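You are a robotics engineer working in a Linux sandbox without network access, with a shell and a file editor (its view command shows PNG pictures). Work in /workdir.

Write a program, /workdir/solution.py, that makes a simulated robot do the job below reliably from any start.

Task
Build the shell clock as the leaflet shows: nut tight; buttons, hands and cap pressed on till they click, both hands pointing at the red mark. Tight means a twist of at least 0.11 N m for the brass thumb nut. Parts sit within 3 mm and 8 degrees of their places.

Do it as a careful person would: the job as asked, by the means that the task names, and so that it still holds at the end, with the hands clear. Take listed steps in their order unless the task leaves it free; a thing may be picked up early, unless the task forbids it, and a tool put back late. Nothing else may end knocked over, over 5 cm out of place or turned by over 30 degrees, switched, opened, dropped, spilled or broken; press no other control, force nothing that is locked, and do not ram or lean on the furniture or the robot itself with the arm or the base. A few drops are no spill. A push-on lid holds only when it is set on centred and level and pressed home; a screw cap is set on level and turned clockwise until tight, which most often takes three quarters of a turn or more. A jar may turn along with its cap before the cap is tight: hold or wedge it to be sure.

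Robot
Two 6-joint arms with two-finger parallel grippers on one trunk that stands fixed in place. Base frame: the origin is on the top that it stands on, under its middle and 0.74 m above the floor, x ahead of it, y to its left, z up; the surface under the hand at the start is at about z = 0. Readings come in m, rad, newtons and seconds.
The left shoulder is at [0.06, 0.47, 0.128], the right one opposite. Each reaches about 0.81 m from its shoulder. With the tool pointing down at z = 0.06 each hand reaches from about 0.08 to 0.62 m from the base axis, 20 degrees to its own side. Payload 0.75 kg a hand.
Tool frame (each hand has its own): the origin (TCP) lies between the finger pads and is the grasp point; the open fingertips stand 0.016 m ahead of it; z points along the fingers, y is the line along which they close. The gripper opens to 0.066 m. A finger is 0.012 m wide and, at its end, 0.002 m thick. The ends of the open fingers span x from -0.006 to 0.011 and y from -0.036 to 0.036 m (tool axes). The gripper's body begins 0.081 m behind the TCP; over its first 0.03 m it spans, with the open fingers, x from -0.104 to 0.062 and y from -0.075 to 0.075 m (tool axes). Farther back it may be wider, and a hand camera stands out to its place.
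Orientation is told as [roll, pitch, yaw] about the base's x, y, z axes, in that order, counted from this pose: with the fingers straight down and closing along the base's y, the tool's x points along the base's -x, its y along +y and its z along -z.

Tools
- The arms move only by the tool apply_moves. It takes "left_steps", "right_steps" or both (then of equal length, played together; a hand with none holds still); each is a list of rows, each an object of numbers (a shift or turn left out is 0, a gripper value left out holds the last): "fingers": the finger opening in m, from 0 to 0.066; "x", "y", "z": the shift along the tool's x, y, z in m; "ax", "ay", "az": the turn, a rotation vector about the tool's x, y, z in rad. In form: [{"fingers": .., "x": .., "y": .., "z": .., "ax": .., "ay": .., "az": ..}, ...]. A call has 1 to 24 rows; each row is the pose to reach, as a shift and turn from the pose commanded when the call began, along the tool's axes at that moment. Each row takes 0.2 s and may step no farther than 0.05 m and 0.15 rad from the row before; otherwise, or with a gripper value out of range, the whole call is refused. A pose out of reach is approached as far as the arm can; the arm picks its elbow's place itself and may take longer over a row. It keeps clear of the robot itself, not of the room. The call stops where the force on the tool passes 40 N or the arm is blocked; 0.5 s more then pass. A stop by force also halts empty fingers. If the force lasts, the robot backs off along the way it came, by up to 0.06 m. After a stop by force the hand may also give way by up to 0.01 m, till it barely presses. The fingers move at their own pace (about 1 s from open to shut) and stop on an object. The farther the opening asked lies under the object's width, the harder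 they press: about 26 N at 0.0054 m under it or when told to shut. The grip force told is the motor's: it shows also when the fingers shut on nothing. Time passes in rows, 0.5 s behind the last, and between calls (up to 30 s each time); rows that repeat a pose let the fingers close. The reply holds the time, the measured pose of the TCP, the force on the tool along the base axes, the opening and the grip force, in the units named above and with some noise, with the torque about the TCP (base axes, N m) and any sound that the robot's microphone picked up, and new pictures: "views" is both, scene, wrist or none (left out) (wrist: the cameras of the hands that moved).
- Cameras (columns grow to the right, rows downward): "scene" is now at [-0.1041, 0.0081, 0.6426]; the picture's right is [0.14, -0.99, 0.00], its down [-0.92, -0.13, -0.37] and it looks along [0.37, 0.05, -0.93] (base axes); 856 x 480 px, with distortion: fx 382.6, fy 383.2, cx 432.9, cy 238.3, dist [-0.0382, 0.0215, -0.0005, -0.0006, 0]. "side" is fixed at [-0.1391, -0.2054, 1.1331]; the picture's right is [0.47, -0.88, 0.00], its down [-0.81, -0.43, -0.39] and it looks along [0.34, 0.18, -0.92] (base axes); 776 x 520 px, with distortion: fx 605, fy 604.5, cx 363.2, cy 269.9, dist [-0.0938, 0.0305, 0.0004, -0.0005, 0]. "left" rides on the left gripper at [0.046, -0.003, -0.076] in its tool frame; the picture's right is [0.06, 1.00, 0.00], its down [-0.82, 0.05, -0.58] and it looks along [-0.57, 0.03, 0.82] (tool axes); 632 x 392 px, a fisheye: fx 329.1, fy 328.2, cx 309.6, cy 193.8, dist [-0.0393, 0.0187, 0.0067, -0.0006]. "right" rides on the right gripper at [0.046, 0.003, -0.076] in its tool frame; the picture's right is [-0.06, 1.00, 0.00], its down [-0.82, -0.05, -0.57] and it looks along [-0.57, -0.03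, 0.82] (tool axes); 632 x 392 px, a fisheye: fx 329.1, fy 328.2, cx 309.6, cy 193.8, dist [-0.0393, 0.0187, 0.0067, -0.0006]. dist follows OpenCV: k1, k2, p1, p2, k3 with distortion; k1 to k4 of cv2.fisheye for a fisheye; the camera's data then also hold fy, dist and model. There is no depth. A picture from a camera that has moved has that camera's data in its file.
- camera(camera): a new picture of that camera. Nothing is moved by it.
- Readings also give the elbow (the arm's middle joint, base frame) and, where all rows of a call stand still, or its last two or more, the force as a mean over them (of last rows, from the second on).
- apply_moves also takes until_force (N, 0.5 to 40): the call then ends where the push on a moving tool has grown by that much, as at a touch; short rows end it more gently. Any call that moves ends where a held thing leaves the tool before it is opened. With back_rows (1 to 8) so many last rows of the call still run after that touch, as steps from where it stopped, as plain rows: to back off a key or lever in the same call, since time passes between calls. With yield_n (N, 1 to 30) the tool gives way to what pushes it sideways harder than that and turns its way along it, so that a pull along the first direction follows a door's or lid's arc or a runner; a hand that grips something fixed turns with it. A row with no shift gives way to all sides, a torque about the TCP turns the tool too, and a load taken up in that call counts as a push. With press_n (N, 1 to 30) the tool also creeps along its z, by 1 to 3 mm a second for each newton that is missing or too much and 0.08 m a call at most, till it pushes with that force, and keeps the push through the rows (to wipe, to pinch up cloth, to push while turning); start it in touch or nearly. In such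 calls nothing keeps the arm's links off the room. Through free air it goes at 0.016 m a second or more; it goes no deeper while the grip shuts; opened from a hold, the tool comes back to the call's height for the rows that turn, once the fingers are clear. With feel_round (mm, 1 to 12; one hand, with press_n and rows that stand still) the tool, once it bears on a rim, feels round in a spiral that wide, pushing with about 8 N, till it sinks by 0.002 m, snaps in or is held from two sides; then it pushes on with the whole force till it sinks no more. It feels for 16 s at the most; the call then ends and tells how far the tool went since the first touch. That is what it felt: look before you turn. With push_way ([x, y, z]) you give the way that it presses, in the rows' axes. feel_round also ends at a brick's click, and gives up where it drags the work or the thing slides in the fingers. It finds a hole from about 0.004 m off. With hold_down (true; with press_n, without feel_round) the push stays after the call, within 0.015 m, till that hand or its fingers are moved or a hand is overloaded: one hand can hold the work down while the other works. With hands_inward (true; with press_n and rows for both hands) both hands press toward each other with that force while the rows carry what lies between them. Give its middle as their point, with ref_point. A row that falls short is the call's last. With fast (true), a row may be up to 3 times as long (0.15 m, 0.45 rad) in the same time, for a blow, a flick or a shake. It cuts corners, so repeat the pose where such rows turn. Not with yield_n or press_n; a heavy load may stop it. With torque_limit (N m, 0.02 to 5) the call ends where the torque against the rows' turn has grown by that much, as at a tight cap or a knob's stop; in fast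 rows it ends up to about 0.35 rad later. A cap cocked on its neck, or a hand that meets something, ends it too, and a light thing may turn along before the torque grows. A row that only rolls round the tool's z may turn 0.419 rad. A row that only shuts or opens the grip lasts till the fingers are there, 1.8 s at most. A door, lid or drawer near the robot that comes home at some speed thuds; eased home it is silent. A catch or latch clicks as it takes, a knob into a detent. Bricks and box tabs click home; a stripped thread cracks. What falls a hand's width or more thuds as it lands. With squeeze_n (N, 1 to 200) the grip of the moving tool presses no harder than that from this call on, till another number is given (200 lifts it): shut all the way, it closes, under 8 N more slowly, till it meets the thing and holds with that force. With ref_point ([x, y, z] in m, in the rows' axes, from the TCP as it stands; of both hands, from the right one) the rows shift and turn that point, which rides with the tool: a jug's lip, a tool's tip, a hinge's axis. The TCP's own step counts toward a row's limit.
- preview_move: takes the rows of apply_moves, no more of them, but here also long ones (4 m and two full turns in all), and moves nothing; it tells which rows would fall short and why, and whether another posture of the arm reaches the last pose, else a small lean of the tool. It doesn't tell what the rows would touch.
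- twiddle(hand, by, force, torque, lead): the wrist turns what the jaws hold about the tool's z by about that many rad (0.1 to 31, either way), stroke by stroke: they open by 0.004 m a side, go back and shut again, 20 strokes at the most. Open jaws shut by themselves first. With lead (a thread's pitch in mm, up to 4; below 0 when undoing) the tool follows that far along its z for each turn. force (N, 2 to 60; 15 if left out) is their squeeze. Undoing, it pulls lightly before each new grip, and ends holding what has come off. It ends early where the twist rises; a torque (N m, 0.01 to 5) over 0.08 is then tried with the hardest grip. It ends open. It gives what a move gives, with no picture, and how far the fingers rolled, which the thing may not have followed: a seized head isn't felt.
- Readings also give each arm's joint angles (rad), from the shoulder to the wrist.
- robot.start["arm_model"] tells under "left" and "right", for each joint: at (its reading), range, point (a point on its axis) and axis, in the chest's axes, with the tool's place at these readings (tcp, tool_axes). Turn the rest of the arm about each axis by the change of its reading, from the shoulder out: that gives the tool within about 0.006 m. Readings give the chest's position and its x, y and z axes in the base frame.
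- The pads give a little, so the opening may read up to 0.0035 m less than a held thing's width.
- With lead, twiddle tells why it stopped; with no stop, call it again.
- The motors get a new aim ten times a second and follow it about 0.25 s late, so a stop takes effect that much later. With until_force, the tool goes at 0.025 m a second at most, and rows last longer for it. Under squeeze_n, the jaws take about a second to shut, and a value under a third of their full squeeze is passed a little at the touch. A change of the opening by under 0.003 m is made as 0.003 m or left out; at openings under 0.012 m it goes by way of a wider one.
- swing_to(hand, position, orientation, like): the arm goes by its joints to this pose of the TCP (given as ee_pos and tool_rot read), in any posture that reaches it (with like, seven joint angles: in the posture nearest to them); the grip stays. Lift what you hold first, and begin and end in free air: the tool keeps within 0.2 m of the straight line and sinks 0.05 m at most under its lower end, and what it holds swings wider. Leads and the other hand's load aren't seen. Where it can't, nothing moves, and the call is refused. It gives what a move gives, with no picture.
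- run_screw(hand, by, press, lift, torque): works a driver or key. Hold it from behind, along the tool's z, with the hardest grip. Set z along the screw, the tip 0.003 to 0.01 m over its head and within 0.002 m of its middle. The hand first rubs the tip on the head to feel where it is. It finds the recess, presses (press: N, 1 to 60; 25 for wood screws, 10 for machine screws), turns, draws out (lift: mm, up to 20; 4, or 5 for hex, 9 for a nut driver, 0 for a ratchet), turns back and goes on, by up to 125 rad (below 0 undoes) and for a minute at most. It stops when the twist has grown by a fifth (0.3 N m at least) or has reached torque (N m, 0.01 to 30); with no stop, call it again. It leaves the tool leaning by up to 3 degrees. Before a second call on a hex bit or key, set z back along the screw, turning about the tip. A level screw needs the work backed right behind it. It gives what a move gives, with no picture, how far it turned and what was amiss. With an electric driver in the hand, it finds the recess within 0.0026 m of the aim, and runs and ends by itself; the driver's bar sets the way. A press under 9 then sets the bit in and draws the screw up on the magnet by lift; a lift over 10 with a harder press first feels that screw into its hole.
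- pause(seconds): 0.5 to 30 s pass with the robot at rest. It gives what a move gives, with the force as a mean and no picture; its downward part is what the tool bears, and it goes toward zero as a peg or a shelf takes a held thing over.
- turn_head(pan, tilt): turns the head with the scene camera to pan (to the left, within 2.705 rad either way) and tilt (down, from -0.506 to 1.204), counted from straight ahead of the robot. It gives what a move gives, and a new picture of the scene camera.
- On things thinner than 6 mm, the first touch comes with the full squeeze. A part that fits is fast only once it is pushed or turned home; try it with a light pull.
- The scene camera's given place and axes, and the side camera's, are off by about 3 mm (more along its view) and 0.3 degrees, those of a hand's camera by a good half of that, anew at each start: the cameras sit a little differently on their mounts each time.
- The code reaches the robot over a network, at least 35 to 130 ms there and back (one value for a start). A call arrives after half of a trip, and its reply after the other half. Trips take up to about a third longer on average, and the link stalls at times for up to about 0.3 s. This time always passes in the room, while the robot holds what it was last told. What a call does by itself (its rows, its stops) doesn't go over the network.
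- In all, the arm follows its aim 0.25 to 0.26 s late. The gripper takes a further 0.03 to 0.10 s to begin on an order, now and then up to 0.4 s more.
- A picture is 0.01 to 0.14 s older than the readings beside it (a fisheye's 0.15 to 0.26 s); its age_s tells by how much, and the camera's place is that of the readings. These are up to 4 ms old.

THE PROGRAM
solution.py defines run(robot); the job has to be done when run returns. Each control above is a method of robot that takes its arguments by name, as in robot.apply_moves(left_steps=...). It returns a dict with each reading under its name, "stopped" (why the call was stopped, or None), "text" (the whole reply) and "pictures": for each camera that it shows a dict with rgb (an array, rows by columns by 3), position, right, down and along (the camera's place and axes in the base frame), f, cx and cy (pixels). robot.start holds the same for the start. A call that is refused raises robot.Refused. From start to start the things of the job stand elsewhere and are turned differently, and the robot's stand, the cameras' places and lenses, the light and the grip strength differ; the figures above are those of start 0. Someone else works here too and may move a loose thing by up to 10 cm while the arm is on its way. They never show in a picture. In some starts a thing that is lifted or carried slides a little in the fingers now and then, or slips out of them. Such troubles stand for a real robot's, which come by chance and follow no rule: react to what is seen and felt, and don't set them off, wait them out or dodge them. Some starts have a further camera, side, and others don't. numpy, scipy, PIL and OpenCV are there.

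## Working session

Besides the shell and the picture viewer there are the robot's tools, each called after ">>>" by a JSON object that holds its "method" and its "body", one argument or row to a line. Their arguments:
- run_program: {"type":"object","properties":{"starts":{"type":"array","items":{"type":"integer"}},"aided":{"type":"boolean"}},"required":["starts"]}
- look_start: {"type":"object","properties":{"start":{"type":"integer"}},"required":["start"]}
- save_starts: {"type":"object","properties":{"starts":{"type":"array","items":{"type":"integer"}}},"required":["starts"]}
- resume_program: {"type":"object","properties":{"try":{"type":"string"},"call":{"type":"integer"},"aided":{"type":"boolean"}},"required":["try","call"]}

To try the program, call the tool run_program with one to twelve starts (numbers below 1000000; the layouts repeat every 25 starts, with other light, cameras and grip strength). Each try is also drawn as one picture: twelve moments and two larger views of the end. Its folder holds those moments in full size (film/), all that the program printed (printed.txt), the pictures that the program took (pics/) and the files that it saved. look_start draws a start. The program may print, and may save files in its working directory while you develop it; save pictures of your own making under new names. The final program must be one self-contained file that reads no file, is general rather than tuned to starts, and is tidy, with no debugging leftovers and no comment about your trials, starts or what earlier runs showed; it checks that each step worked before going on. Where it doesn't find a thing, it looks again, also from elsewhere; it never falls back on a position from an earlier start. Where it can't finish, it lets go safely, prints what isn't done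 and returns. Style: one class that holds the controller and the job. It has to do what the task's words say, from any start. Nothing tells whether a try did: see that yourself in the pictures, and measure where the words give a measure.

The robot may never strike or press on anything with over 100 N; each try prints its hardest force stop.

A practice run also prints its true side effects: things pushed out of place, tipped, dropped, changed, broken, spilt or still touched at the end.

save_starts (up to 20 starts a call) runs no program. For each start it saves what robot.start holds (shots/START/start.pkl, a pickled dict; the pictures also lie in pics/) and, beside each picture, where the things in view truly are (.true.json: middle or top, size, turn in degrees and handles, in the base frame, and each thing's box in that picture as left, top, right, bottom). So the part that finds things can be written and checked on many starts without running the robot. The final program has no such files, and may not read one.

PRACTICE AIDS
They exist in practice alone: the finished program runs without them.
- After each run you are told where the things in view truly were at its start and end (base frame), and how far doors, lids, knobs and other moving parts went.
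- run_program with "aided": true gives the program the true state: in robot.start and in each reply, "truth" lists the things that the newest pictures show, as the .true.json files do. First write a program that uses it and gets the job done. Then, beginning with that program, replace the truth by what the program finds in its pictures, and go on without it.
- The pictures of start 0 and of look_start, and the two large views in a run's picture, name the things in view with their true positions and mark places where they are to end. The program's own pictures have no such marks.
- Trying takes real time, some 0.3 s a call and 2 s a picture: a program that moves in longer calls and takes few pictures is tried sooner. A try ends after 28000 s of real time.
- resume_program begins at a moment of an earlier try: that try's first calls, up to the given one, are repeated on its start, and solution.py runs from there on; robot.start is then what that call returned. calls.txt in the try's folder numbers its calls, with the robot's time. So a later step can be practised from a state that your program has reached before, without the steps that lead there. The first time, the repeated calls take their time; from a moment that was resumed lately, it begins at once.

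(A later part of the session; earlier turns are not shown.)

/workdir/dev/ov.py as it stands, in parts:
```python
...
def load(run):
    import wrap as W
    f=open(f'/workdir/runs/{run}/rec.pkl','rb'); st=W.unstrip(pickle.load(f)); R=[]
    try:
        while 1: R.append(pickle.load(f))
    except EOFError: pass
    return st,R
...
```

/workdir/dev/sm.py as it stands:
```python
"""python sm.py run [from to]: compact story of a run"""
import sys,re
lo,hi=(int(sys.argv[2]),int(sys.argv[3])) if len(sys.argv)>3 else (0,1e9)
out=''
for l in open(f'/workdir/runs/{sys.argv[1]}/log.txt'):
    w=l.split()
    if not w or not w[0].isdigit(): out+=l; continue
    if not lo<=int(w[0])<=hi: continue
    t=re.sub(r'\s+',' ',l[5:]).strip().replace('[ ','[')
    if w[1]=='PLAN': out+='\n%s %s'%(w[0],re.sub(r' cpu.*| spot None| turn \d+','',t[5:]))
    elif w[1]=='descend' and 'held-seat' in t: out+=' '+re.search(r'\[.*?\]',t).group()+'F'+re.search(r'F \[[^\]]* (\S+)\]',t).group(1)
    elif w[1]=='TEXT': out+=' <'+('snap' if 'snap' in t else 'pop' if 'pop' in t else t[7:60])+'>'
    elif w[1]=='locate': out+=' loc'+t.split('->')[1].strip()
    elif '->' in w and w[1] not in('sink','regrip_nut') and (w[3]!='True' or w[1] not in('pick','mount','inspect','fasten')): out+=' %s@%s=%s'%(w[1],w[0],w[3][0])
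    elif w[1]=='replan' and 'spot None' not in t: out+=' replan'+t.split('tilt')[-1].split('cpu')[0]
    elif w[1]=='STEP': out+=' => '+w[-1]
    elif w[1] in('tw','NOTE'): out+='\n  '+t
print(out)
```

```bash
cd /workdir; cat src/g_job.py; cat dev/wrap.py; cat dev/st.sh; cat dev/ed.py
```

```text
    # ------------------------------------------------------------ picking and putting down

    def inspect(self, route):
        """Look at a thing from just above; False if it is not what or where it was thought to be."""
        arm, thing = route.arm, route.thing
        if not (self.travel(arm, raised(route.tool, LOOK), wide_for(thing.kind))
                and self.align(arm, raised(route.tool, LOOK), 0.004)):
            self.failures.append(route.tool)
            return False
        before = thing.pose[:2, 3]
        if self.sight_thing(self.view_of(arm), thing, 0.004):
            shift = thing.pose[:2, 3] - before
            for other in self.things:
                other.pose[:2, 3] += shift if other is not thing and norm(shift) < 0.012 else 0
            return True
        self.mistakes.append((thing.kind, thing.place))
        self.failures.append(route.tool)
        return False

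    def reach_down(self, arm, goal):
        """Bring the open fingers down around something; False if they do not get there.

        Beside the mat they feel their way from its top on.
        """
        tips = apply(goal, PAD)
        height = MAT_TOP + 0.002 - tips[2] if beyond(self.mat, tips) < 0.035 else 0
        if not self.align(arm, raised(goal, max(0.003, height)), 0.001, 3):
            return False
        self.sink(arm, goal, 0.0005)
        return norm(self.miss_of(arm, goal)) < 0.004

    def close_on(self, arm, kind, pose):
        """Grip a part that is at this pose; False, with the fingers open again, if they find none."""
        gripped = inv(self.tool(arm)) @ pose
        gripped[1, 3] = 0
        self.grip(arm, 0)
        arm.held = SimpleNamespace(kind=kind, gripped=gripped, pose=gripped)
        if not self.holds(arm):
            self.let_go(arm, LOOK)
        return arm.held is not None

    def pick(self, route):
        """Look once more at a thing from close by, grip it and lift it."""
        arm, thing = route.arm, route.thing
        if not (self.travel(arm, raised(route.tool, 0.03)) and self.align(arm, raised(route.tool, 0.009), 0.0015)
                and self.sight_thing(self.view_of(arm), thing, 0.0015)):
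            return False
        if not (self.reach_down(arm, thing.pose @ route.hold) and self.close_on(arm, thing.kind, thing.pose)):
            return False
        self.rise(arm, 0.03)
        self.things = [other for other in self.things if other is not thing]
        return self.holds(arm)

    def holds(self, arm):
        return abs(self.opening(arm) - 2 * KINDS[arm.held.kind].radius + 0.0015) < 0.0045

    def stance_for_held(self, arm, goal, rise):
        held, cylinders = arm.held, self.obstacles()
        return cheapest(self.stance(arm, goal, inv(held.pose), turn, cylinders, wide_for(held.kind), rise)
                        for turn in ([0] if KINDS[held.kind].blade else ALL_TURNS))

    def let_go(self, arm, height):
        """Open the fingers a little and lift them clear."""
        self.grip(arm, self.opening(arm) + 0.009)
        arm.held = None
        self.rise(arm, height)

    def set_down(self, arm, spot):
        """Leave the held part at a free spot."""
        stance = self.stance_for_held(arm, spot, 0.02)
        if stance is None or not self.travel(arm, raised(stance.tool, 0.02)):
            return False
        self.align(arm, raised(stance.tool, 0.006), 0.002)
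        self.sink(arm, stance.tool, 0)
        self.let_go(arm, 0.03)
        return True

    def put_away(self, arm):
        """Leave the held part somewhere free, or open the fingers if it has gone from them."""
        if self.holds(arm):
            self.rise(arm, 0.05)
            any(self.set_down(arm, spot) for spot in self.free_spots(arm.held)[:60] if self.holds(arm))
        if arm.held:
            self.let_go(arm, LOOK)

    # ------------------------------------------------------------ mounting

    def entry(self, step):
        """How high over its seat a part has to be to clear its peg or the spindle."""
        kind, hour = step
        return PEG_HEIGHT if hour else SPINDLE_HEIGHT - KINDS[kind].seat

    def goal_for(self, arm, step, turn):
        """The tool's pose at which the held part, turned so about its axis, is on its seat."""
        return self.seat(step) @ frame(turn=(0, 0, np.radians(turn))) @ inv(arm.held.pose)

    def is_near(self, arm, step, stance):
        """Whether a stance still suits, after the face or the held part may have moved."""
        return norm(twist(inv(stance.tool) @ self.goal_for(arm, step, stance.turn)) * (1, 1, 1, 0.1, 0.1, 0.1)) < 0.012

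    def mount(self, arm, step):
        """Put the held part on its peg or on the spindle and let it go there."""
        for _ in range(3):
            stance = self.stance_for_held(arm, self.seat(step), self.entry(step) + 0.01)
            if stance is None:
                return False
            over = self.overhead(arm, inverse(arm, raised(stance.tool, self.entry(step) + 0.01)))
            if not self.travel(arm, forward(arm, over)[0]) or not self.sight_both(arm):
                return False
            goal = self.insert(arm, step, stance)
            if goal is not None:
                self.finish(arm, step, goal)
                return True
            if self.is_near(arm, step, stance):
                break
        return False

    def insert(self, arm, step, stance):
        """Feel for the peg with light touches; the tool's pose at the seat once the hole has taken it, or None."""
        part = KINDS[step[0]]
        ledge, hover = part.ledge - part.seat, self.entry(step) + 0.005
        run_up = max(RUN_UP, hover - ledge)
        if not (self.is_near(arm, step, stance)
                and self.align(arm, raised(self.goal_for(arm, step, stance.turn), hover), 0.0007)):
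            return None
        misses, self.sounds = [], ''
        while len(misses) < 12 and self.sight_both(arm) and self.is_near(arm, step, stance):
            goal = self.goal_for(arm, step, stance.turn)
            aim = frame((*likeliest_hole(misses), 0)) @ goal
            if not self.descend(arm, raised(aim, ledge - 0.0005), run_up):
                return None
            short = self.miss_of(arm, aim)[2] - ledge + 0.0005
            sunk = self.sink(arm, aim, 0.0042 if part.blade else ledge - 0.0028)
            miss = self.miss_of(arm, goal)
            if sunk and norm(miss[:2]) < 0.005:
                return aim
            misses.append(miss[:2])
            self.learn_lag(arm, raised(aim, miss[2] - short), 0.6)
            self.rise(arm, max(0.01, ledge + run_up - miss[2]))
        return None

    def finish(self, arm, step, goal):
        """Bring a part that is on its peg down, push it home or start its thread, and let it go."""
        loose = KINDS[step[0]].stand > 0
        self.sink(arm, goal, 0.002 if loose else 0.0007, TOUCH + 3)
        if step[0] == 'nut':
            self.screw(arm, goal, self.stroke_left(arm), 3)
        elif not loose:
            self.push_home(arm, goal, 18)
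        self.let_go(arm, max(LOOK, self.entry(step) + 0.015 - self.miss_of(arm, goal)[2]))
        self.placed.append(step)
        self.disturb_face(0.002)

    def clicked(self):
        return self.sounds.rfind('snap') > self.sounds.rfind('pop')

    def push_home(self, arm, goal, limit):
        """Push down harder and harder till the part clicks or the force is at its limit, then ease off."""
        for force in np.arange(9, limit + 12, 4):
            if self.clicked() or self.push_of(arm) > limit or not self.move(arm, self.line(arm, goal, [0] * 3, force)):
                break
        self.move(arm, self.line(arm, goal, [0] * 2, 5))

    def locate(self, arm, step):
        """The step from its seat at which a hand's picture shows a part; None if it is not on its peg."""
        view = self.view_of(arm)
        if not self.sight_face(arm, view):
            return None
        kind, seat, grey = step[0], self.seat(step), self.grey_in(view)
        turn = wrap(look_of(view, kind, seat, grey)[1]) if KINDS[kind].blade and grey is not None else 0
        fits = [fit(view, partial(loose_outline, kind), inv(view.pose) @ seat @ level(0, 0, height, turn),
                    spread_of(0.0007, 0.0007, 0.002, 0.03, 0.03, 0.06))
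                for height in np.arange(0, KINDS[kind].ledge - KINDS[kind].seat + 0.002, 0.005)]
        best = best_of(fits)
        offset = twist(inv(seat) @ view.pose @ best.pose) if best.score > 0.45 else None
        return offset if offset is not None and norm(offset[:2]) < 0.004 and offset[2] > -0.004 else None

    def visit(self, step):
        """Bring a hand over a part that is on the face; its arm, or None."""
        kind, cylinders = step[0], self.obstacles()
        for tilt in [0] if kind == 'nut' else ALL_TILTS:
            stance = cheapest(self.stance(arm, self.seat(step), grasp(kind, tilt, KINDS[kind].tips), turn,
                                          cylinders, wide_for(kind), LOOK)
                              for arm in self.arms for turn in (NARROW_TURNS if KINDS[kind].blade else ALL_TURNS))
            if stance is not None:
                self.failures.append(stance.tool)
                return stance.arm if self.travel(stance.arm, raised(stance.tool, LOOK), wide_for(kind)) else None
        self.shift_face()
        return None

    def fasten(self, arm, step):
        """Check a part that was let go on its peg, and press or screw it home if need be; True once it is."""
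        part, offset = KINDS[step[0]], self.locate(arm, step)
        if step[0] == 'nut' and offset is not None:
            return self.tighten(arm, step)
        if part.stand and offset is not None and offset[2] < 0.003:
            return True
        if offset is not None and not self.clicked():
            self.press_top(arm, step, offset[2])
        if not self.clicked():
            return False
        if part.blade and offset is not None and abs(offset[5]) > 0.06:
            self.turn_hand(arm, step, offset[5])
            offset = self.locate(arm, step)
        return not part.blade or (offset is not None and abs(offset[5]) < 0.08)

    def turn_hand(self, arm, step, error):
        """Grip a clock hand that points so far past the red mark by its hub, and turn it back."""
        kind, seat, cylinders = step[0], self.seat(step), self.obstacles()
        pose, opening = seat @ level(0, 0, 0, error), wide_for(kind)
        for tilt in EASY_TILTS:
            hold = grasp(kind, tilt, 0.003)
            stance = cheapest(self.stance(arm, pose, hold, turn, cylinders, opening, LOOK) for turn in ALL_TURNS
                              if self.stance(arm, seat, hold, turn, cylinders, opening, LOOK))
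            if stance is not None:
                if (self.travel(arm, raised(stance.tool, LOOK), opening) and self.reach_down(arm, stance.tool)
                        and self.close_on(arm, kind, pose)):
                    self.screw(arm, stance.tool, error, 0)
                    self.let_go(arm, LOOK)
                return

    def press_top(self, arm, step, height):
        """Press with the fingertips on a part that is so high over its seat."""
        part, tool = KINDS[step[0]], self.tool(arm)
        self.grip(arm, 2 * part.hole + 0.002 if part.hole else 0)
        goal = frame(apply(self.seat(step), (0, 0, part.height)) - apply(tool, PAD)) @ tool
        if self.align(arm, raised(goal, max(height, 0) + 0.008), 0.001):
            self.sink(arm, goal, -0.003)
            if not part.stand:
                self.push_home(arm, goal, 30)
        self.rise(arm, LOOK)

    # ------------------------------------------------------------ the nut

    def stroke_left(self, arm):
        """How far the wrist can still turn clockwise."""
        return STROKE - np.sign(arm.axes[0, 2]) * self.true_angles(arm)[5]

    def twist_on(self, arm):
        return self.readings[arm.name + '_wrist_torque'][2]

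    def screw(self, arm, goal, angle, force, **options):
        """Turn the tool clockwise about the spindle, at its present height and pushing down."""
        angles, aims = self.true_angles(arm), []
        axis = frame(self.face()[:3, 3])
        done = wrap(heading_of(goal[:3, 0]) - heading_of(self.tool(arm)[:3, 0]))
        start = raised(goal, self.tool(arm)[2, 3] - goal[2, 3])
        for turn in np.linspace(0, angle, 2 + int(abs(angle) / 0.13))[1:]:
            found = inverse(arm, axis @ frame(turn=(0, 0, -done - turn)) @ inv(axis) @ start, angles)
            angles = angles if found is None else found
            aims.append(self.aim_for(arm, angles, force))
        return self.move(arm, aims + aims[-1:], **options)

    def regrip_nut(self, arm, step):
        """Turn the wrist back and grip the nut just above the sand dollar; the tool's pose there, or None."""
        def goal():
            place = self.seat(step)[:3, 3]
            return level(*place, heading_of(place - arm.shoulder) + STROKE) @ grasp('nut', 0, 0.0045)

        angles = self.solve(arm, raised(goal(), 0.025))
        if (angles is not None and self.move(arm, [self.aim_for(arm, angles)] * 3, wide_for('nut'))
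                and self.sight_face(arm, self.view_of(arm)) and self.reach_down(arm, goal())
                and self.close_on(arm, 'nut', self.seat(step))):
            return goal()
        return None

    def tighten(self, arm, step):
        """Run the nut down stroke by stroke, then pull it tight; True once it has borne the twist on its seat."""
        for _ in range(16):
            goal = self.regrip_nut(arm, step)
            if goal is None:
                return False
            free = self.screw(arm, goal, self.stroke_left(arm) - 0.5, 0, torque_limit=0.08) and self.twist_on(arm) < 0.2
            if free:
                arm.frictions.append(self.twist_on(arm))
            tight = not free and self.pull_tight(arm, goal)
            self.let_go(arm, 0.025)
            self.disturb_face(0.002)
            if tight:
                offset = self.locate(arm, step)
                return offset is not None and offset[2] < 0.003
        return False

    def pull_tight(self, arm, goal):
        """Turn on in small steps, pushing the face onto the mat, till the twist is high enough twice running.

        The twist counts only while the fingertips are clear of the sand dollar.
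        """
        friction, twists = np.median(arm.frictions + [0.1]), [0]
        while self.holds(arm) and self.miss_of(arm, goal)[2] > -0.0032:
            if min(twists[-2:]) > NUT_TWIST:
                return True
            if self.stroke_left(arm) < 0 or len(twists) > 8:
                break
            self.screw(arm, goal, 0.06, 7)
            twists.append(self.twist_on(arm) - friction)
        return False

    # ------------------------------------------------------------ moving the face

    def face_spots(self):
        """Places on the mat where the face would cover nothing: near its first place if it has left that."""
        here = self.state[12:14]
        cylinders = np.array([MAST] + [body for thing in self.things if not thing.on_face
                                       for body in cylinders_of(thing.kind, thing.pose)])
        places = self.home + 0.01 * np.array(list(product(range(-15, 16), repeat=2)))
        gaps = (norm(places[:, None] - cylinders[:, :2], axis=2) - cylinders[:, 2]).min(1) - FACE_RADIUS
        moves = norm(places - here, axis=1)
        costs = norm(places - self.home, axis=1) if norm(here - self.home) > 0.03 else -moves
        costs += 5 * np.maximum(0, 0.02 - gaps)
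        good = (gaps > 0) & (moves > 0.025) & (beyond(self.mat, places) < -0.1)
        return places[good][costs[good].argsort()]

    def shift_face(self):
        """Lift the face by its spindle to another place, for what it may hide or keep out of reach."""
        self.shifts += 1
        if self.shifts > 5:
            return False
        stack = max([0.019] + [KINDS[kind].seat + KINDS[kind].height for kind, hour in self.placed if not hour])
        cylinders, posts = self.obstacles(), np.array(self.posts())
        for place, tilt in product(self.face_spots()[:40:5], EASY_TILTS):
            shift, hold = np.r_[place - self.state[12:14], 0], grasp('cap', tilt, 0.0015)
            start = raised(self.face(), stack)
            stance = cheapest(self.stance(arm, start, hold, turn, cylinders, 0.024, 0.04)
                              for arm, turn in product(self.arms, ALL_TURNS)
                              if self.stance(arm, frame(shift) @ start, hold, turn, posts, 0.024, 0.04))
            if stance is not None:
                return self.carry_face(stance.arm, inv(self.face()) @ stance.tool, shift)
        return False

    def carry_face(self, arm, hold, shift):
        if not (self.travel(arm, raised(self.face() @ hold, 0.04), 0.024) and self.sight_face(arm, self.view_of(arm))):
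            return False
        start = self.face() @ hold
        self.align(arm, raised(start, 0.01), 0.0015)
        self.sink(arm, start, 0.001)
        self.grip(arm, 0)
        if self.opening(arm) < 0.001:
            self.let_go(arm, 0.05)
            return False
        self.rise(arm, 0.028)
        shares = np.linspace(0, 1, 3 + int(norm(shift) / 0.01))
        self.move(arm, [self.line(arm, frame(shift * share) @ start, [0.028])[0] for share in shares])
        self.sink(arm, frame(shift) @ start, -0.001)
        self.grip(arm, 0.024)
        self.rise(arm, 0.05)
        self.state[12:14] += shift[:2]
        self.disturb_face(0.005)
        return self.sight_face(arm, self.view_of(arm))

    # ------------------------------------------------------------ the job

    def covered(self, thing):
        return any(np.hypot(x - self.state[12], y - self.state[13]) < FACE_RADIUS + radius and top < FACE_TOP
                   for x, y, radius, top in cylinders_of(thing.kind, thing.pose))

    def fetch(self, step):
        """Bring a step's part onto its peg, or one leg of the way; the arm once the part is on, or None."""
        things = [thing for thing in self.things if thing.kind == step[0] and not self.covered(thing)]
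        route = self.plan(step, things, self.arms)
        if route is None:
            self.shift_face()
            return None
        if not self.inspect(route):
            return None
        route = self.plan(step, [route.thing], [route.arm]) or route
        arm = route.arm
        if not self.pick(route):
            self.failures.append(route.tool)
        elif route.spot is not None:
            self.set_down(arm, route.spot)
        elif self.mount(arm, step):
            return arm
        else:
            self.failures.append(self.tool(arm))
        if arm.held:
            self.put_away(arm)
        return None

    def try_step(self, step):
        """One go at a step; True once its part is on and fast."""
        if not self.survey():
            return False
        for arm in self.arms:
            if not arm.studied:
                self.study_face(arm)
                if not self.survey():
                    return False
        if step not in self.placed:
            arm = self.fetch(step)
        else:
            arm = self.visit(step)
            if arm is not None and not self.clicked() and self.locate(arm, step) is None:
                self.placed.remove(step)
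                return False
        return arm is not None and self.fasten(arm, step)

    def attempt(self, step):
        """One go at a step, after which no hand holds anything, whatever has happened."""
        try:
            return self.try_step(step)
        except Exception as error:
            print('Breaking off a go at the', step[0], 'because of:', repr(error))
            for arm in self.arms:
                self.anchor(arm)
                if arm.held:
                    self.put_away(arm)
            return False

    def build(self):
        for arm in self.arms:
            self.anchor(arm)
        self.call('turn_head', pan=0.0, tilt=1.15)
        steps = list(STEPS)
        while steps and any(self.attempt(steps[0]) for _ in range(10)):
            steps.pop(0)
        for arm in self.arms:
            self.park(arm)
        for kind, hour in steps:
            print('Not done:', kind, f'at {hour}' if hour else '')


def run(robot):
    ClockBuilder(robot).build()
"""Development wrapper: logs, overlays, state snapshots, replay."""
import sys,os,time,pickle,json,copy,traceback,functools
sys.path.insert(0,'/workdir/dev')
import clock
from clock import *
import ov
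np.set_printoptions(precision=1,suppress=True,linewidth=220,floatmode='fixed')
KEYS={'time','chest position','chest axes','head pan, tilt'}|{h+k for h in ('left_','right_') for k in ('ee_pos','tool_rot','contact_force','wrist_torque','opening','finger_force','joint angles','elbow','mean force')}
def extra(o): return [l for l in o['text'].split('\n') if l.split(':')[0] not in KEYS and 'joints allow' not in l and l!='taken' and 'stops so far' not in l]
def strip(o):
    o=dict(o)
    if o.get('pictures'): o['pictures']={k:{**p,'rgb':cv2.imencode('.png',p['rgb'])[1]} for k,p in o['pictures'].items()}
    return o
def unstrip(o):
    o=dict(o)
    if o.get('pictures'): o['pictures']={k:{**p,'rgb':cv2.imdecode(p['rgb'],1)} for k,p in o['pictures'].items()}
    return o
real_fit=clock.fit; real_loose=clock.fit_loose
class Dev(ClockBuilder):
    out='.'; quiet=False
    def __init__(s,robot,snap=None):
        s.f=open(s.out+'/log.txt','w'); s.n=0; s.nf=0; s.depth=0; s.stack=[]; s.rec=open(s.out+'/rec.pkl','wb'); os.makedirs(s.out+'/ov',exist_ok=True); os.makedirs(s.out+'/snap',exist_ok=True)
        pickle.dump(strip(robot.start),s.rec)
        clock.fit=s.fit; clock.fit_loose=s.fit_loose
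        if snap is None: super().__init__(robot)
        else:
            s.__dict__.update(pickle.load(open(snap,'rb'))); s.robot=robot; s.readings.update(robot.start)
    def snap(s,tag):
        d={k:v for k,v in s.__dict__.items() if k not in('f','rec','robot','depth','stack')}
        d['readings']={k:v for k,v in d['readings'].items() if k!='pictures'}
        pickle.dump(d,open('%s/snap/%04d_%s.pkl'%(s.out,s.n,tag.replace(' ','_')),'wb'))
    def pr(s,*a): print('%4d'%s.n+' '*s.depth,*a,file=s.f,flush=True)
    def call(s,control,**k):
        o=super().call(control,**k); s.n+=1
        pickle.dump((control,k,strip(o)),s.rec); s.rec.flush()
        ex=extra(o) if control not in('camera','turn_head') else []
        if ex: s.pr('TEXT',str(ex)[:400])
        return o
    def fit_loose(s,view,thing,floors,leaning,shift):
        s.quiet=True; s.seen=[]; pose=real_loose(view,thing,floors,leaning,shift); s.quiet=False
        f=max(s.seen,key=lambda f:f.merit); place=thing.pose
        if f.score: f.step=twist(inv(place)@(view.pose@f.pose if pose is None else pose))
        pickle.dump(dict(n=s.n,thing=vars(thing).copy(),things=[vars(t).copy() for t in s.things if t is not thing],shift=shift,mat=s.mat,state=s.state,pose=view.pose,clear=cv2.imencode('.png',np.uint8(view.clear))[1],result=pose),open(s.out+'/loose.pkl','ab'))
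        s.fit(view,partial(loose_outline,thing.kind),inv(view.pose)@place,None,f); return pose
    def fit(s,view,outline,expected,spread,f=None):
        f=f or real_fit(view,outline,expected,spread); s.nf+=not s.quiet
        tag=s.stack[-1] if s.stack else ''
        if s.quiet: s.seen.append(f); return f
        if f.score: s.pr('fit',s.nf,tag,'%.2f n%d'%(f.score,f.count),f.step*1000)
        else: s.pr('fit',s.nf,tag,'nothing')
        try:
            im,px=ov.draw(view,outline,expected,(0,0,255),S=2)
            if f.score: im,px=ov.draw(view,outline,f.pose,(0,255,0),im,S=2)
            if tag not in('sight_face',) and len(px): im=ov.crop(im,px,S=2,m=20,size=320)
            cv2.putText(im,'%d %.2f'%(s.nf,f.score),(3,im.shape[0]-6),0,.6,(255,255,0),2)
            cv2.imwrite('%s/ov/%04d_%s.jpg'%(s.out,s.nf,tag),im)
        except Exception as e: s.pr('overlay',e)
        return f
    def truth(s,name): return [t for t in s.readings.get('truth') or [] if name in t['name']]
    def st(s,arm):
        r=s.readings; return 'tip %s F %s T %.2f op %.1f/%.0f'%(apply(s.tool(arm),PAD)*1000,np.array(r[arm.name+'_contact_force']),r[arm.name+'_wrist_torque'][2],s.opening(arm)*1000,r[arm.name+'_finger_force'])
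    def move(s,arm,aims,fingers=None,**k):
        r=super().move(arm,aims,fingers,**k)
        if s.stack and s.stack[-1] not in('align','travel','rise') and 'align' not in s.stack:
            s.pr(s.stack[-1],s.st(arm) if not arm.held else 'held-seat %s F %s T %.2f J7 %.2f op %.1f'%(s._miss(arm)[:3],np.array(s.readings[arm.name+'_contact_force']),s.twist_on(arm),s.read_angles(arm)[5],s.opening(arm)*1000),k or '')
        return r
    def align(s,arm,pose,*a,**k):
        n=s.n; s.stack.append('align'); m=super().align(arm,pose,*a,**k); s.stack.pop()
        s.pr('align x%d'%(s.n-n),m,s.miss_of(arm,pose)*1000,'lag',arm.lag*1000); return m
    def plan(s,step,*a):
        t=time.process_time(); r=super().plan(step,*a)
        s.pr('PLAN' if len(a[1])>1 else 'replan',step,'t=%.0f'%s.readings['time'],r and '%s cost %.1f at %s turn %d tilt %.0f spot %s'%(r.arm.name,r.cost,r.thing.pose[:3,3]*1000,np.degrees(heading_of(-r.tool[:3,0])),np.degrees(slant_of(r.hold@DOWN)),None if r.spot is None else r.spot[:3,3]*1000),'cpu %.1f'%(time.process_time()-t))
        return r
    def survey(s):
        r=super().survey(); s.pr('survey',r,'face',s.state[12:]*1000,' '.join('%s:%.1f'%((t.kind or '?')[:3],t.doubt) for t in s.things)); return r
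    def try_step(s,step):
        s.snap(step[0]+str(step[1] or ''))
        try: r=super().try_step(step)
        except Exception: s.pr('NOTE',traceback.format_exc()); raise
        s.pr('STEP',step,r); return r
    def say_truth(s,word):
        for t in s.truth(word): s.pr('NOTE truth',t['name'],np.array(t['centre'])*1000,t['yaw'],'tilt',t['tilt'],t.get('foot_top_z'))
def traced(name):
    def m(s,*a,**k):
        s.stack.append(name)
        if name in('mount','finish','pull_tight','fasten'): s.snap(name)
        try: r=getattr(ClockBuilder,name)(s,*a,**k)
        finally: s.stack.pop()
        if name in('locate','inspect','pick') and not s._step[1]: s.say_truth(s._step[0].split()[0] if 'hand' in s._step[0] else s._step[0].split()[-1])
        if name in SAY: s.pr(name,'->',getattr(r,'name',r) if not isinstance(r,np.ndarray) else 'pose' if r.ndim>1 else r*1000)
        if name=='sight_face' and r:
            arm=a[0]; s.pr('  off',s.state[arm.offsets]*1000,'face',s.state[12:]*1000,*(['held-seat',getattr(s,'_miss')(arm)] if arm.held and hasattr(s,'_step') else []))
        return r
    setattr(Dev,name,m)
SAY=('pick','mount','set_down','tighten','press_top','turn_hand','locate','fasten','pull_tight','visit','regrip_nut','insert','sink','inspect','shift_face')
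for n in SAY+('push_home','descend','sight_face','sight_thing','sight_held','calibrate_mount','travel','rise','finish','screw'):
    if hasattr(ClockBuilder,n): traced(n)
def _miss(s,arm):
    h=inv(s.seat(s._step))@s.tool(arm)@arm.held.pose; return np.r_[h[:3,3],h[:2,2],heading_of(h[:3,0])]*1000
Dev._miss=_miss
_ts=Dev.try_step
def _try(s,step): s._step=step; return _ts(s,step)
Dev.try_step=_try
def guarded(d,f):
    try: f()
    except Exception: traceback.print_exc(); d.pr(traceback.format_exc())
    print('done',len(d.placed),'calls',d.n,'t',d.readings['time'],'cpu',round(time.process_time()))

def final_check(d):
    """development only: a close picture of the result, and the hands' headings"""
    if len(d.placed)<18: return
    arm=min(d.arms,key=lambda a:norm(a.shoulder[:2]-d.state[12:14])); ims=[]
    for turn in (0,1.2):
        v=d.look_at(arm,d.state[12:14],turn)
        if v is None or not d.sight_face(arm,v): continue
        ims.append(ov.rect(v,inv(v.pose)@d.face()@level(0,0,0,-np.pi/2),0.027,(.115,.115),.0006))
        for step in STEPS[-3:]:
            d._step=step; o=ClockBuilder.locate(d,arm,step); d.pr('NOTE final',step[0],None if o is None else o*1000)
    if ims: cv2.imwrite('final.png',np.hstack(ims))
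    d.park(arm)
#!/bin/bash
# compact story without the routine parts
python /workdir/dev/sm.py "$@" | grep -v "NOTE truth" | sed -E "s/insert@[0-9]*=p//g; s/ loc\[[^]]*\]/ loc/g; s/[(')]//g; s/ t=[0-9]+//; s/ +/ /g; s/ at \[([-0-9]+)\.[0-9] ([-0-9]+)\.[0-9] ([-0-9]+)\.[0-9]\]/ (\1,\2,\3)/; s/\[[-0-9. ]+\]F[-0-9.]+/./g"
def sub(p,*pairs):
    p='/workdir/'+p; s=open(p).read()
    for a,b in pairs:
        assert s.count(a)==1,(p,s.count(a),a)
        s=s.replace(a,b)
    open(p,'w').write(s)
def between(p,a,b,new):
    p='/workdir/'+p; s=open(p).read(); i=s.index(a); j=s.index(b,i+1) if b else len(s)
    open(p,'w').write(s[:i]+new+s[j:])
import glob
def where(a):
    fs=[f[9:] for f in sorted(glob.glob('/workdir/src/*.py')) if a in open(f).read()]
    assert len(fs)==1,(fs,a); return fs[0]
def S(*pairs):
    for a,b in pairs: sub(where(a),(a,b))
def B(a,b,new): between(where(a),a,b,new)
```

```bash
cd /workdir/dev; cat col.py | head -50; cat up1.py; python - <<'E'
import json,glob
for s in (8,18):
    t=json.load(open(glob.glob(f'/workdir/shots/{s}/pics/*scene*.true.json')[0]))
    t=t if isinstance(t,list) else t.get('things',t)
    for x in t:
        if x.get('tilt',0)>8 or 'mat' in x['name'] or 'leaf' in x['name']: print(s,{k:v for k,v in x.items() if k!='box'})
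E
grep -h "survey True" /workdir/runs/021_start*/log.txt | awk 'NR%12==1' | cut -c1-230
```

```text
from ov import *
np.set_printoptions(precision=2,suppress=True,linewidth=200,floatmode='fixed')
G={}
for k in pickle.load(open('loose.pkl','rb')):
    t=k['truth']
    if t is None or 'button' not in t['name'] or k.get('result') is None: continue
    v=SimpleNamespace(rgb=cv2.imdecode(k['png'],1),lens=k['lens'],pose=k['pose'],clear=np.float32(cv2.imdecode(k['clear'],0)))
    pts=np.vstack([circle_edge(0,0,0.013,r,12)[:,:3] for r in (.002,.004,.006,.008)])
    c,seen=colours_at(v,apply(k['result'],pts)); c=c[seen]; m=np.median(c/c.sum(1,keepdims=True),0)
    G.setdefault(t['name'][:8],[]).append(m)
    if t['tilt']: print(k['run'],k['n'],t['name'],'tilt',t['tilt'],'fit %.0f'%np.degrees(slant_of(k['result'])),(apply(k['result'],(0,0,.008))-t['centre'])*1000)
for n,v in G.items(): v=np.array(v); print(n,len(v),v.mean(0),v.min(0),v.max(0))
from ov import *
import clock,glob,wrap as W
np.set_printoptions(precision=0,suppress=True)
keep={}
real=clock.find_parts
def fp(view,plan,free,*a):
    r=real(view,plan,free,*a); keep.update(view=view,plan=plan,free=free,grey=a[1]); return r
clock.find_parts=fp
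def go(name,st,o):
    c=ClockBuilder(SimpleNamespace(start=st,camera=lambda camera:o))
    for a in c.arms: a.parked=True
    c.survey(); plan,free=keep['plan'],keep['free']; light=plan.rgb.mean(2)
    ring=np.uint8(np.abs(np.hypot(*np.mgrid[-4:5,-4:5])-3.6)<.6)
    dark=(1-light/(cv2.erode(light,ring)+1))*free*(beyond(c.mat,np.dstack([plan.x,plan.y]))<.15)
    pk=np.argwhere((dark==ndimage.maximum_filter(dark,9))&(dark>.06)); pk=sorted(pk,key=lambda p:-dark[tuple(p)])[:5]
    print(name,' '.join('%.2f%s%s'%(dark[i,j],(np.array([plan.x[i,j],plan.y[i,j]])*1000).astype(int).tolist(),'F'*bool(plan.z[i,j]>.03)) for i,j in pk if plan.z[i,j]<.03))
for s in (8,33,58,108,1008,0,3,7,14,16,18,21):
    st=pickle.load(open(f'../shots/{s}/start.pkl','rb')); go(s,st,{**st,'text':''})
for run,k in (('018_start8',0),('021_start57',-1),('021_start45',-1),('021_start50',-1)):
    st,R=load(run); o=[o for ct,a,o in R if ct=='camera' and a['camera']=='scene'][k]; go(run,st,W.unstrip(o))
8 {'name': 'cockle button', 'centre': [0.512, 0.263, 0.009], 'size': [0.032, 0.032, 0.018], 'yaw': -92.0, 'tilt': 159, 'foot_top_z': [-0.008, 0.025]}
18 {'name': 'scallop button', 'centre': [0.522, 0.251, 0.017], 'size': [0.032, 0.032, 0.016], 'yaw': 18.0, 'tilt': 45, 'foot_top_z': [-0.003, 0.036]}
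   6 survey True face [300.0  44.0   2.2] san:0.4 sta:1.4 sca:0.4 sca:0.5 sca:0.8 coc:0.4 coc:0.4 coc:0.5 coc:0.5 sea:0.9 sea:1.3 sea:1.4 sea:1.5 was:0.3 nut:0.9 hou:1.4 min:1.7 cap:0.7
 325 survey True face [300.1  43.0 -23.5] san:0.3 sea:1.2 sea:1.4 sea:1.7 was:0.3 nut:1.0 hou:1.4 min:1.7 cap:0.6
  12 survey True face [ 313.5  -77.1 1541.4] san:0.2 sta:2.3 sca:0.8 sca:0.4 sca:1.1 coc:0.7 coc:0.2 coc:0.5 coc:1.1 sea:1.6 sea:1.8 sea:2.0 sea:2.2 was:0.5 nut:0.7 hou:2.1 min:1.9 cap:1.1
 272 survey True face [ 316.4  -75.3 1559.3] san:0.2 coc:0.3 coc:0.4 coc:1.2 sea:1.7 sea:1.8 sea:1.8 sea:1.8 was:0.5 nut:0.9 hou:2.0 min:1.9 cap:1.0
 636 survey True face [ 316.4  -74.0 1550.7] nut:0.8 hou:2.1 min:1.7 cap:1.0 ?:inf ?:inf ?:inf
 174 survey True face [ 180.6   30.9 1546.7] san:0.6 coc:0.5 coc:0.5 coc:0.6 sea:0.8 sea:1.3 sea:1.4 sea:1.5 was:0.3 nut:1.8 hou:1.1 min:1.6 cap:0.5
 427 survey True face [ 308.5  179.9 1528.7] san:0.6 sea:1.5 was:0.4 nut:1.6 hou:1.1 min:1.7 cap:0.6
 215 survey True face [294.4  -5.6  -2.0] san:0.1 coc:0.8 coc:1.2 sea:1.4 sea:1.4 sea:1.5 sea:1.5 was:0.4 nut:1.4 hou:2.1 min:1.5 cap:0.3
 742 survey True face [292.4  -7.6 -15.2] min:1.4 cap:0.2 ?:inf ?:inf ?:inf
```

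```bash
cd /workdir/dev; python - <<'E'
import cv2,numpy as np,glob
a=cv2.imread('/workdir/runs/010_start8/pics/025_left.png'); b=cv2.imread(glob.glob('/workdir/shots/8/pics/*scene.png')[0]); c=cv2.imread(glob.glob('/workdir/shots/18/pics/*scene.png')[0])
cv2.imwrite('../view/a.png',np.hstack([a,cv2.resize(b[0:196,230:430],None,fx=2,fy=2),cv2.resize(c[0:196,230:430],None,fx=2,fy=2)]))
E
```

```text
(no output)
```

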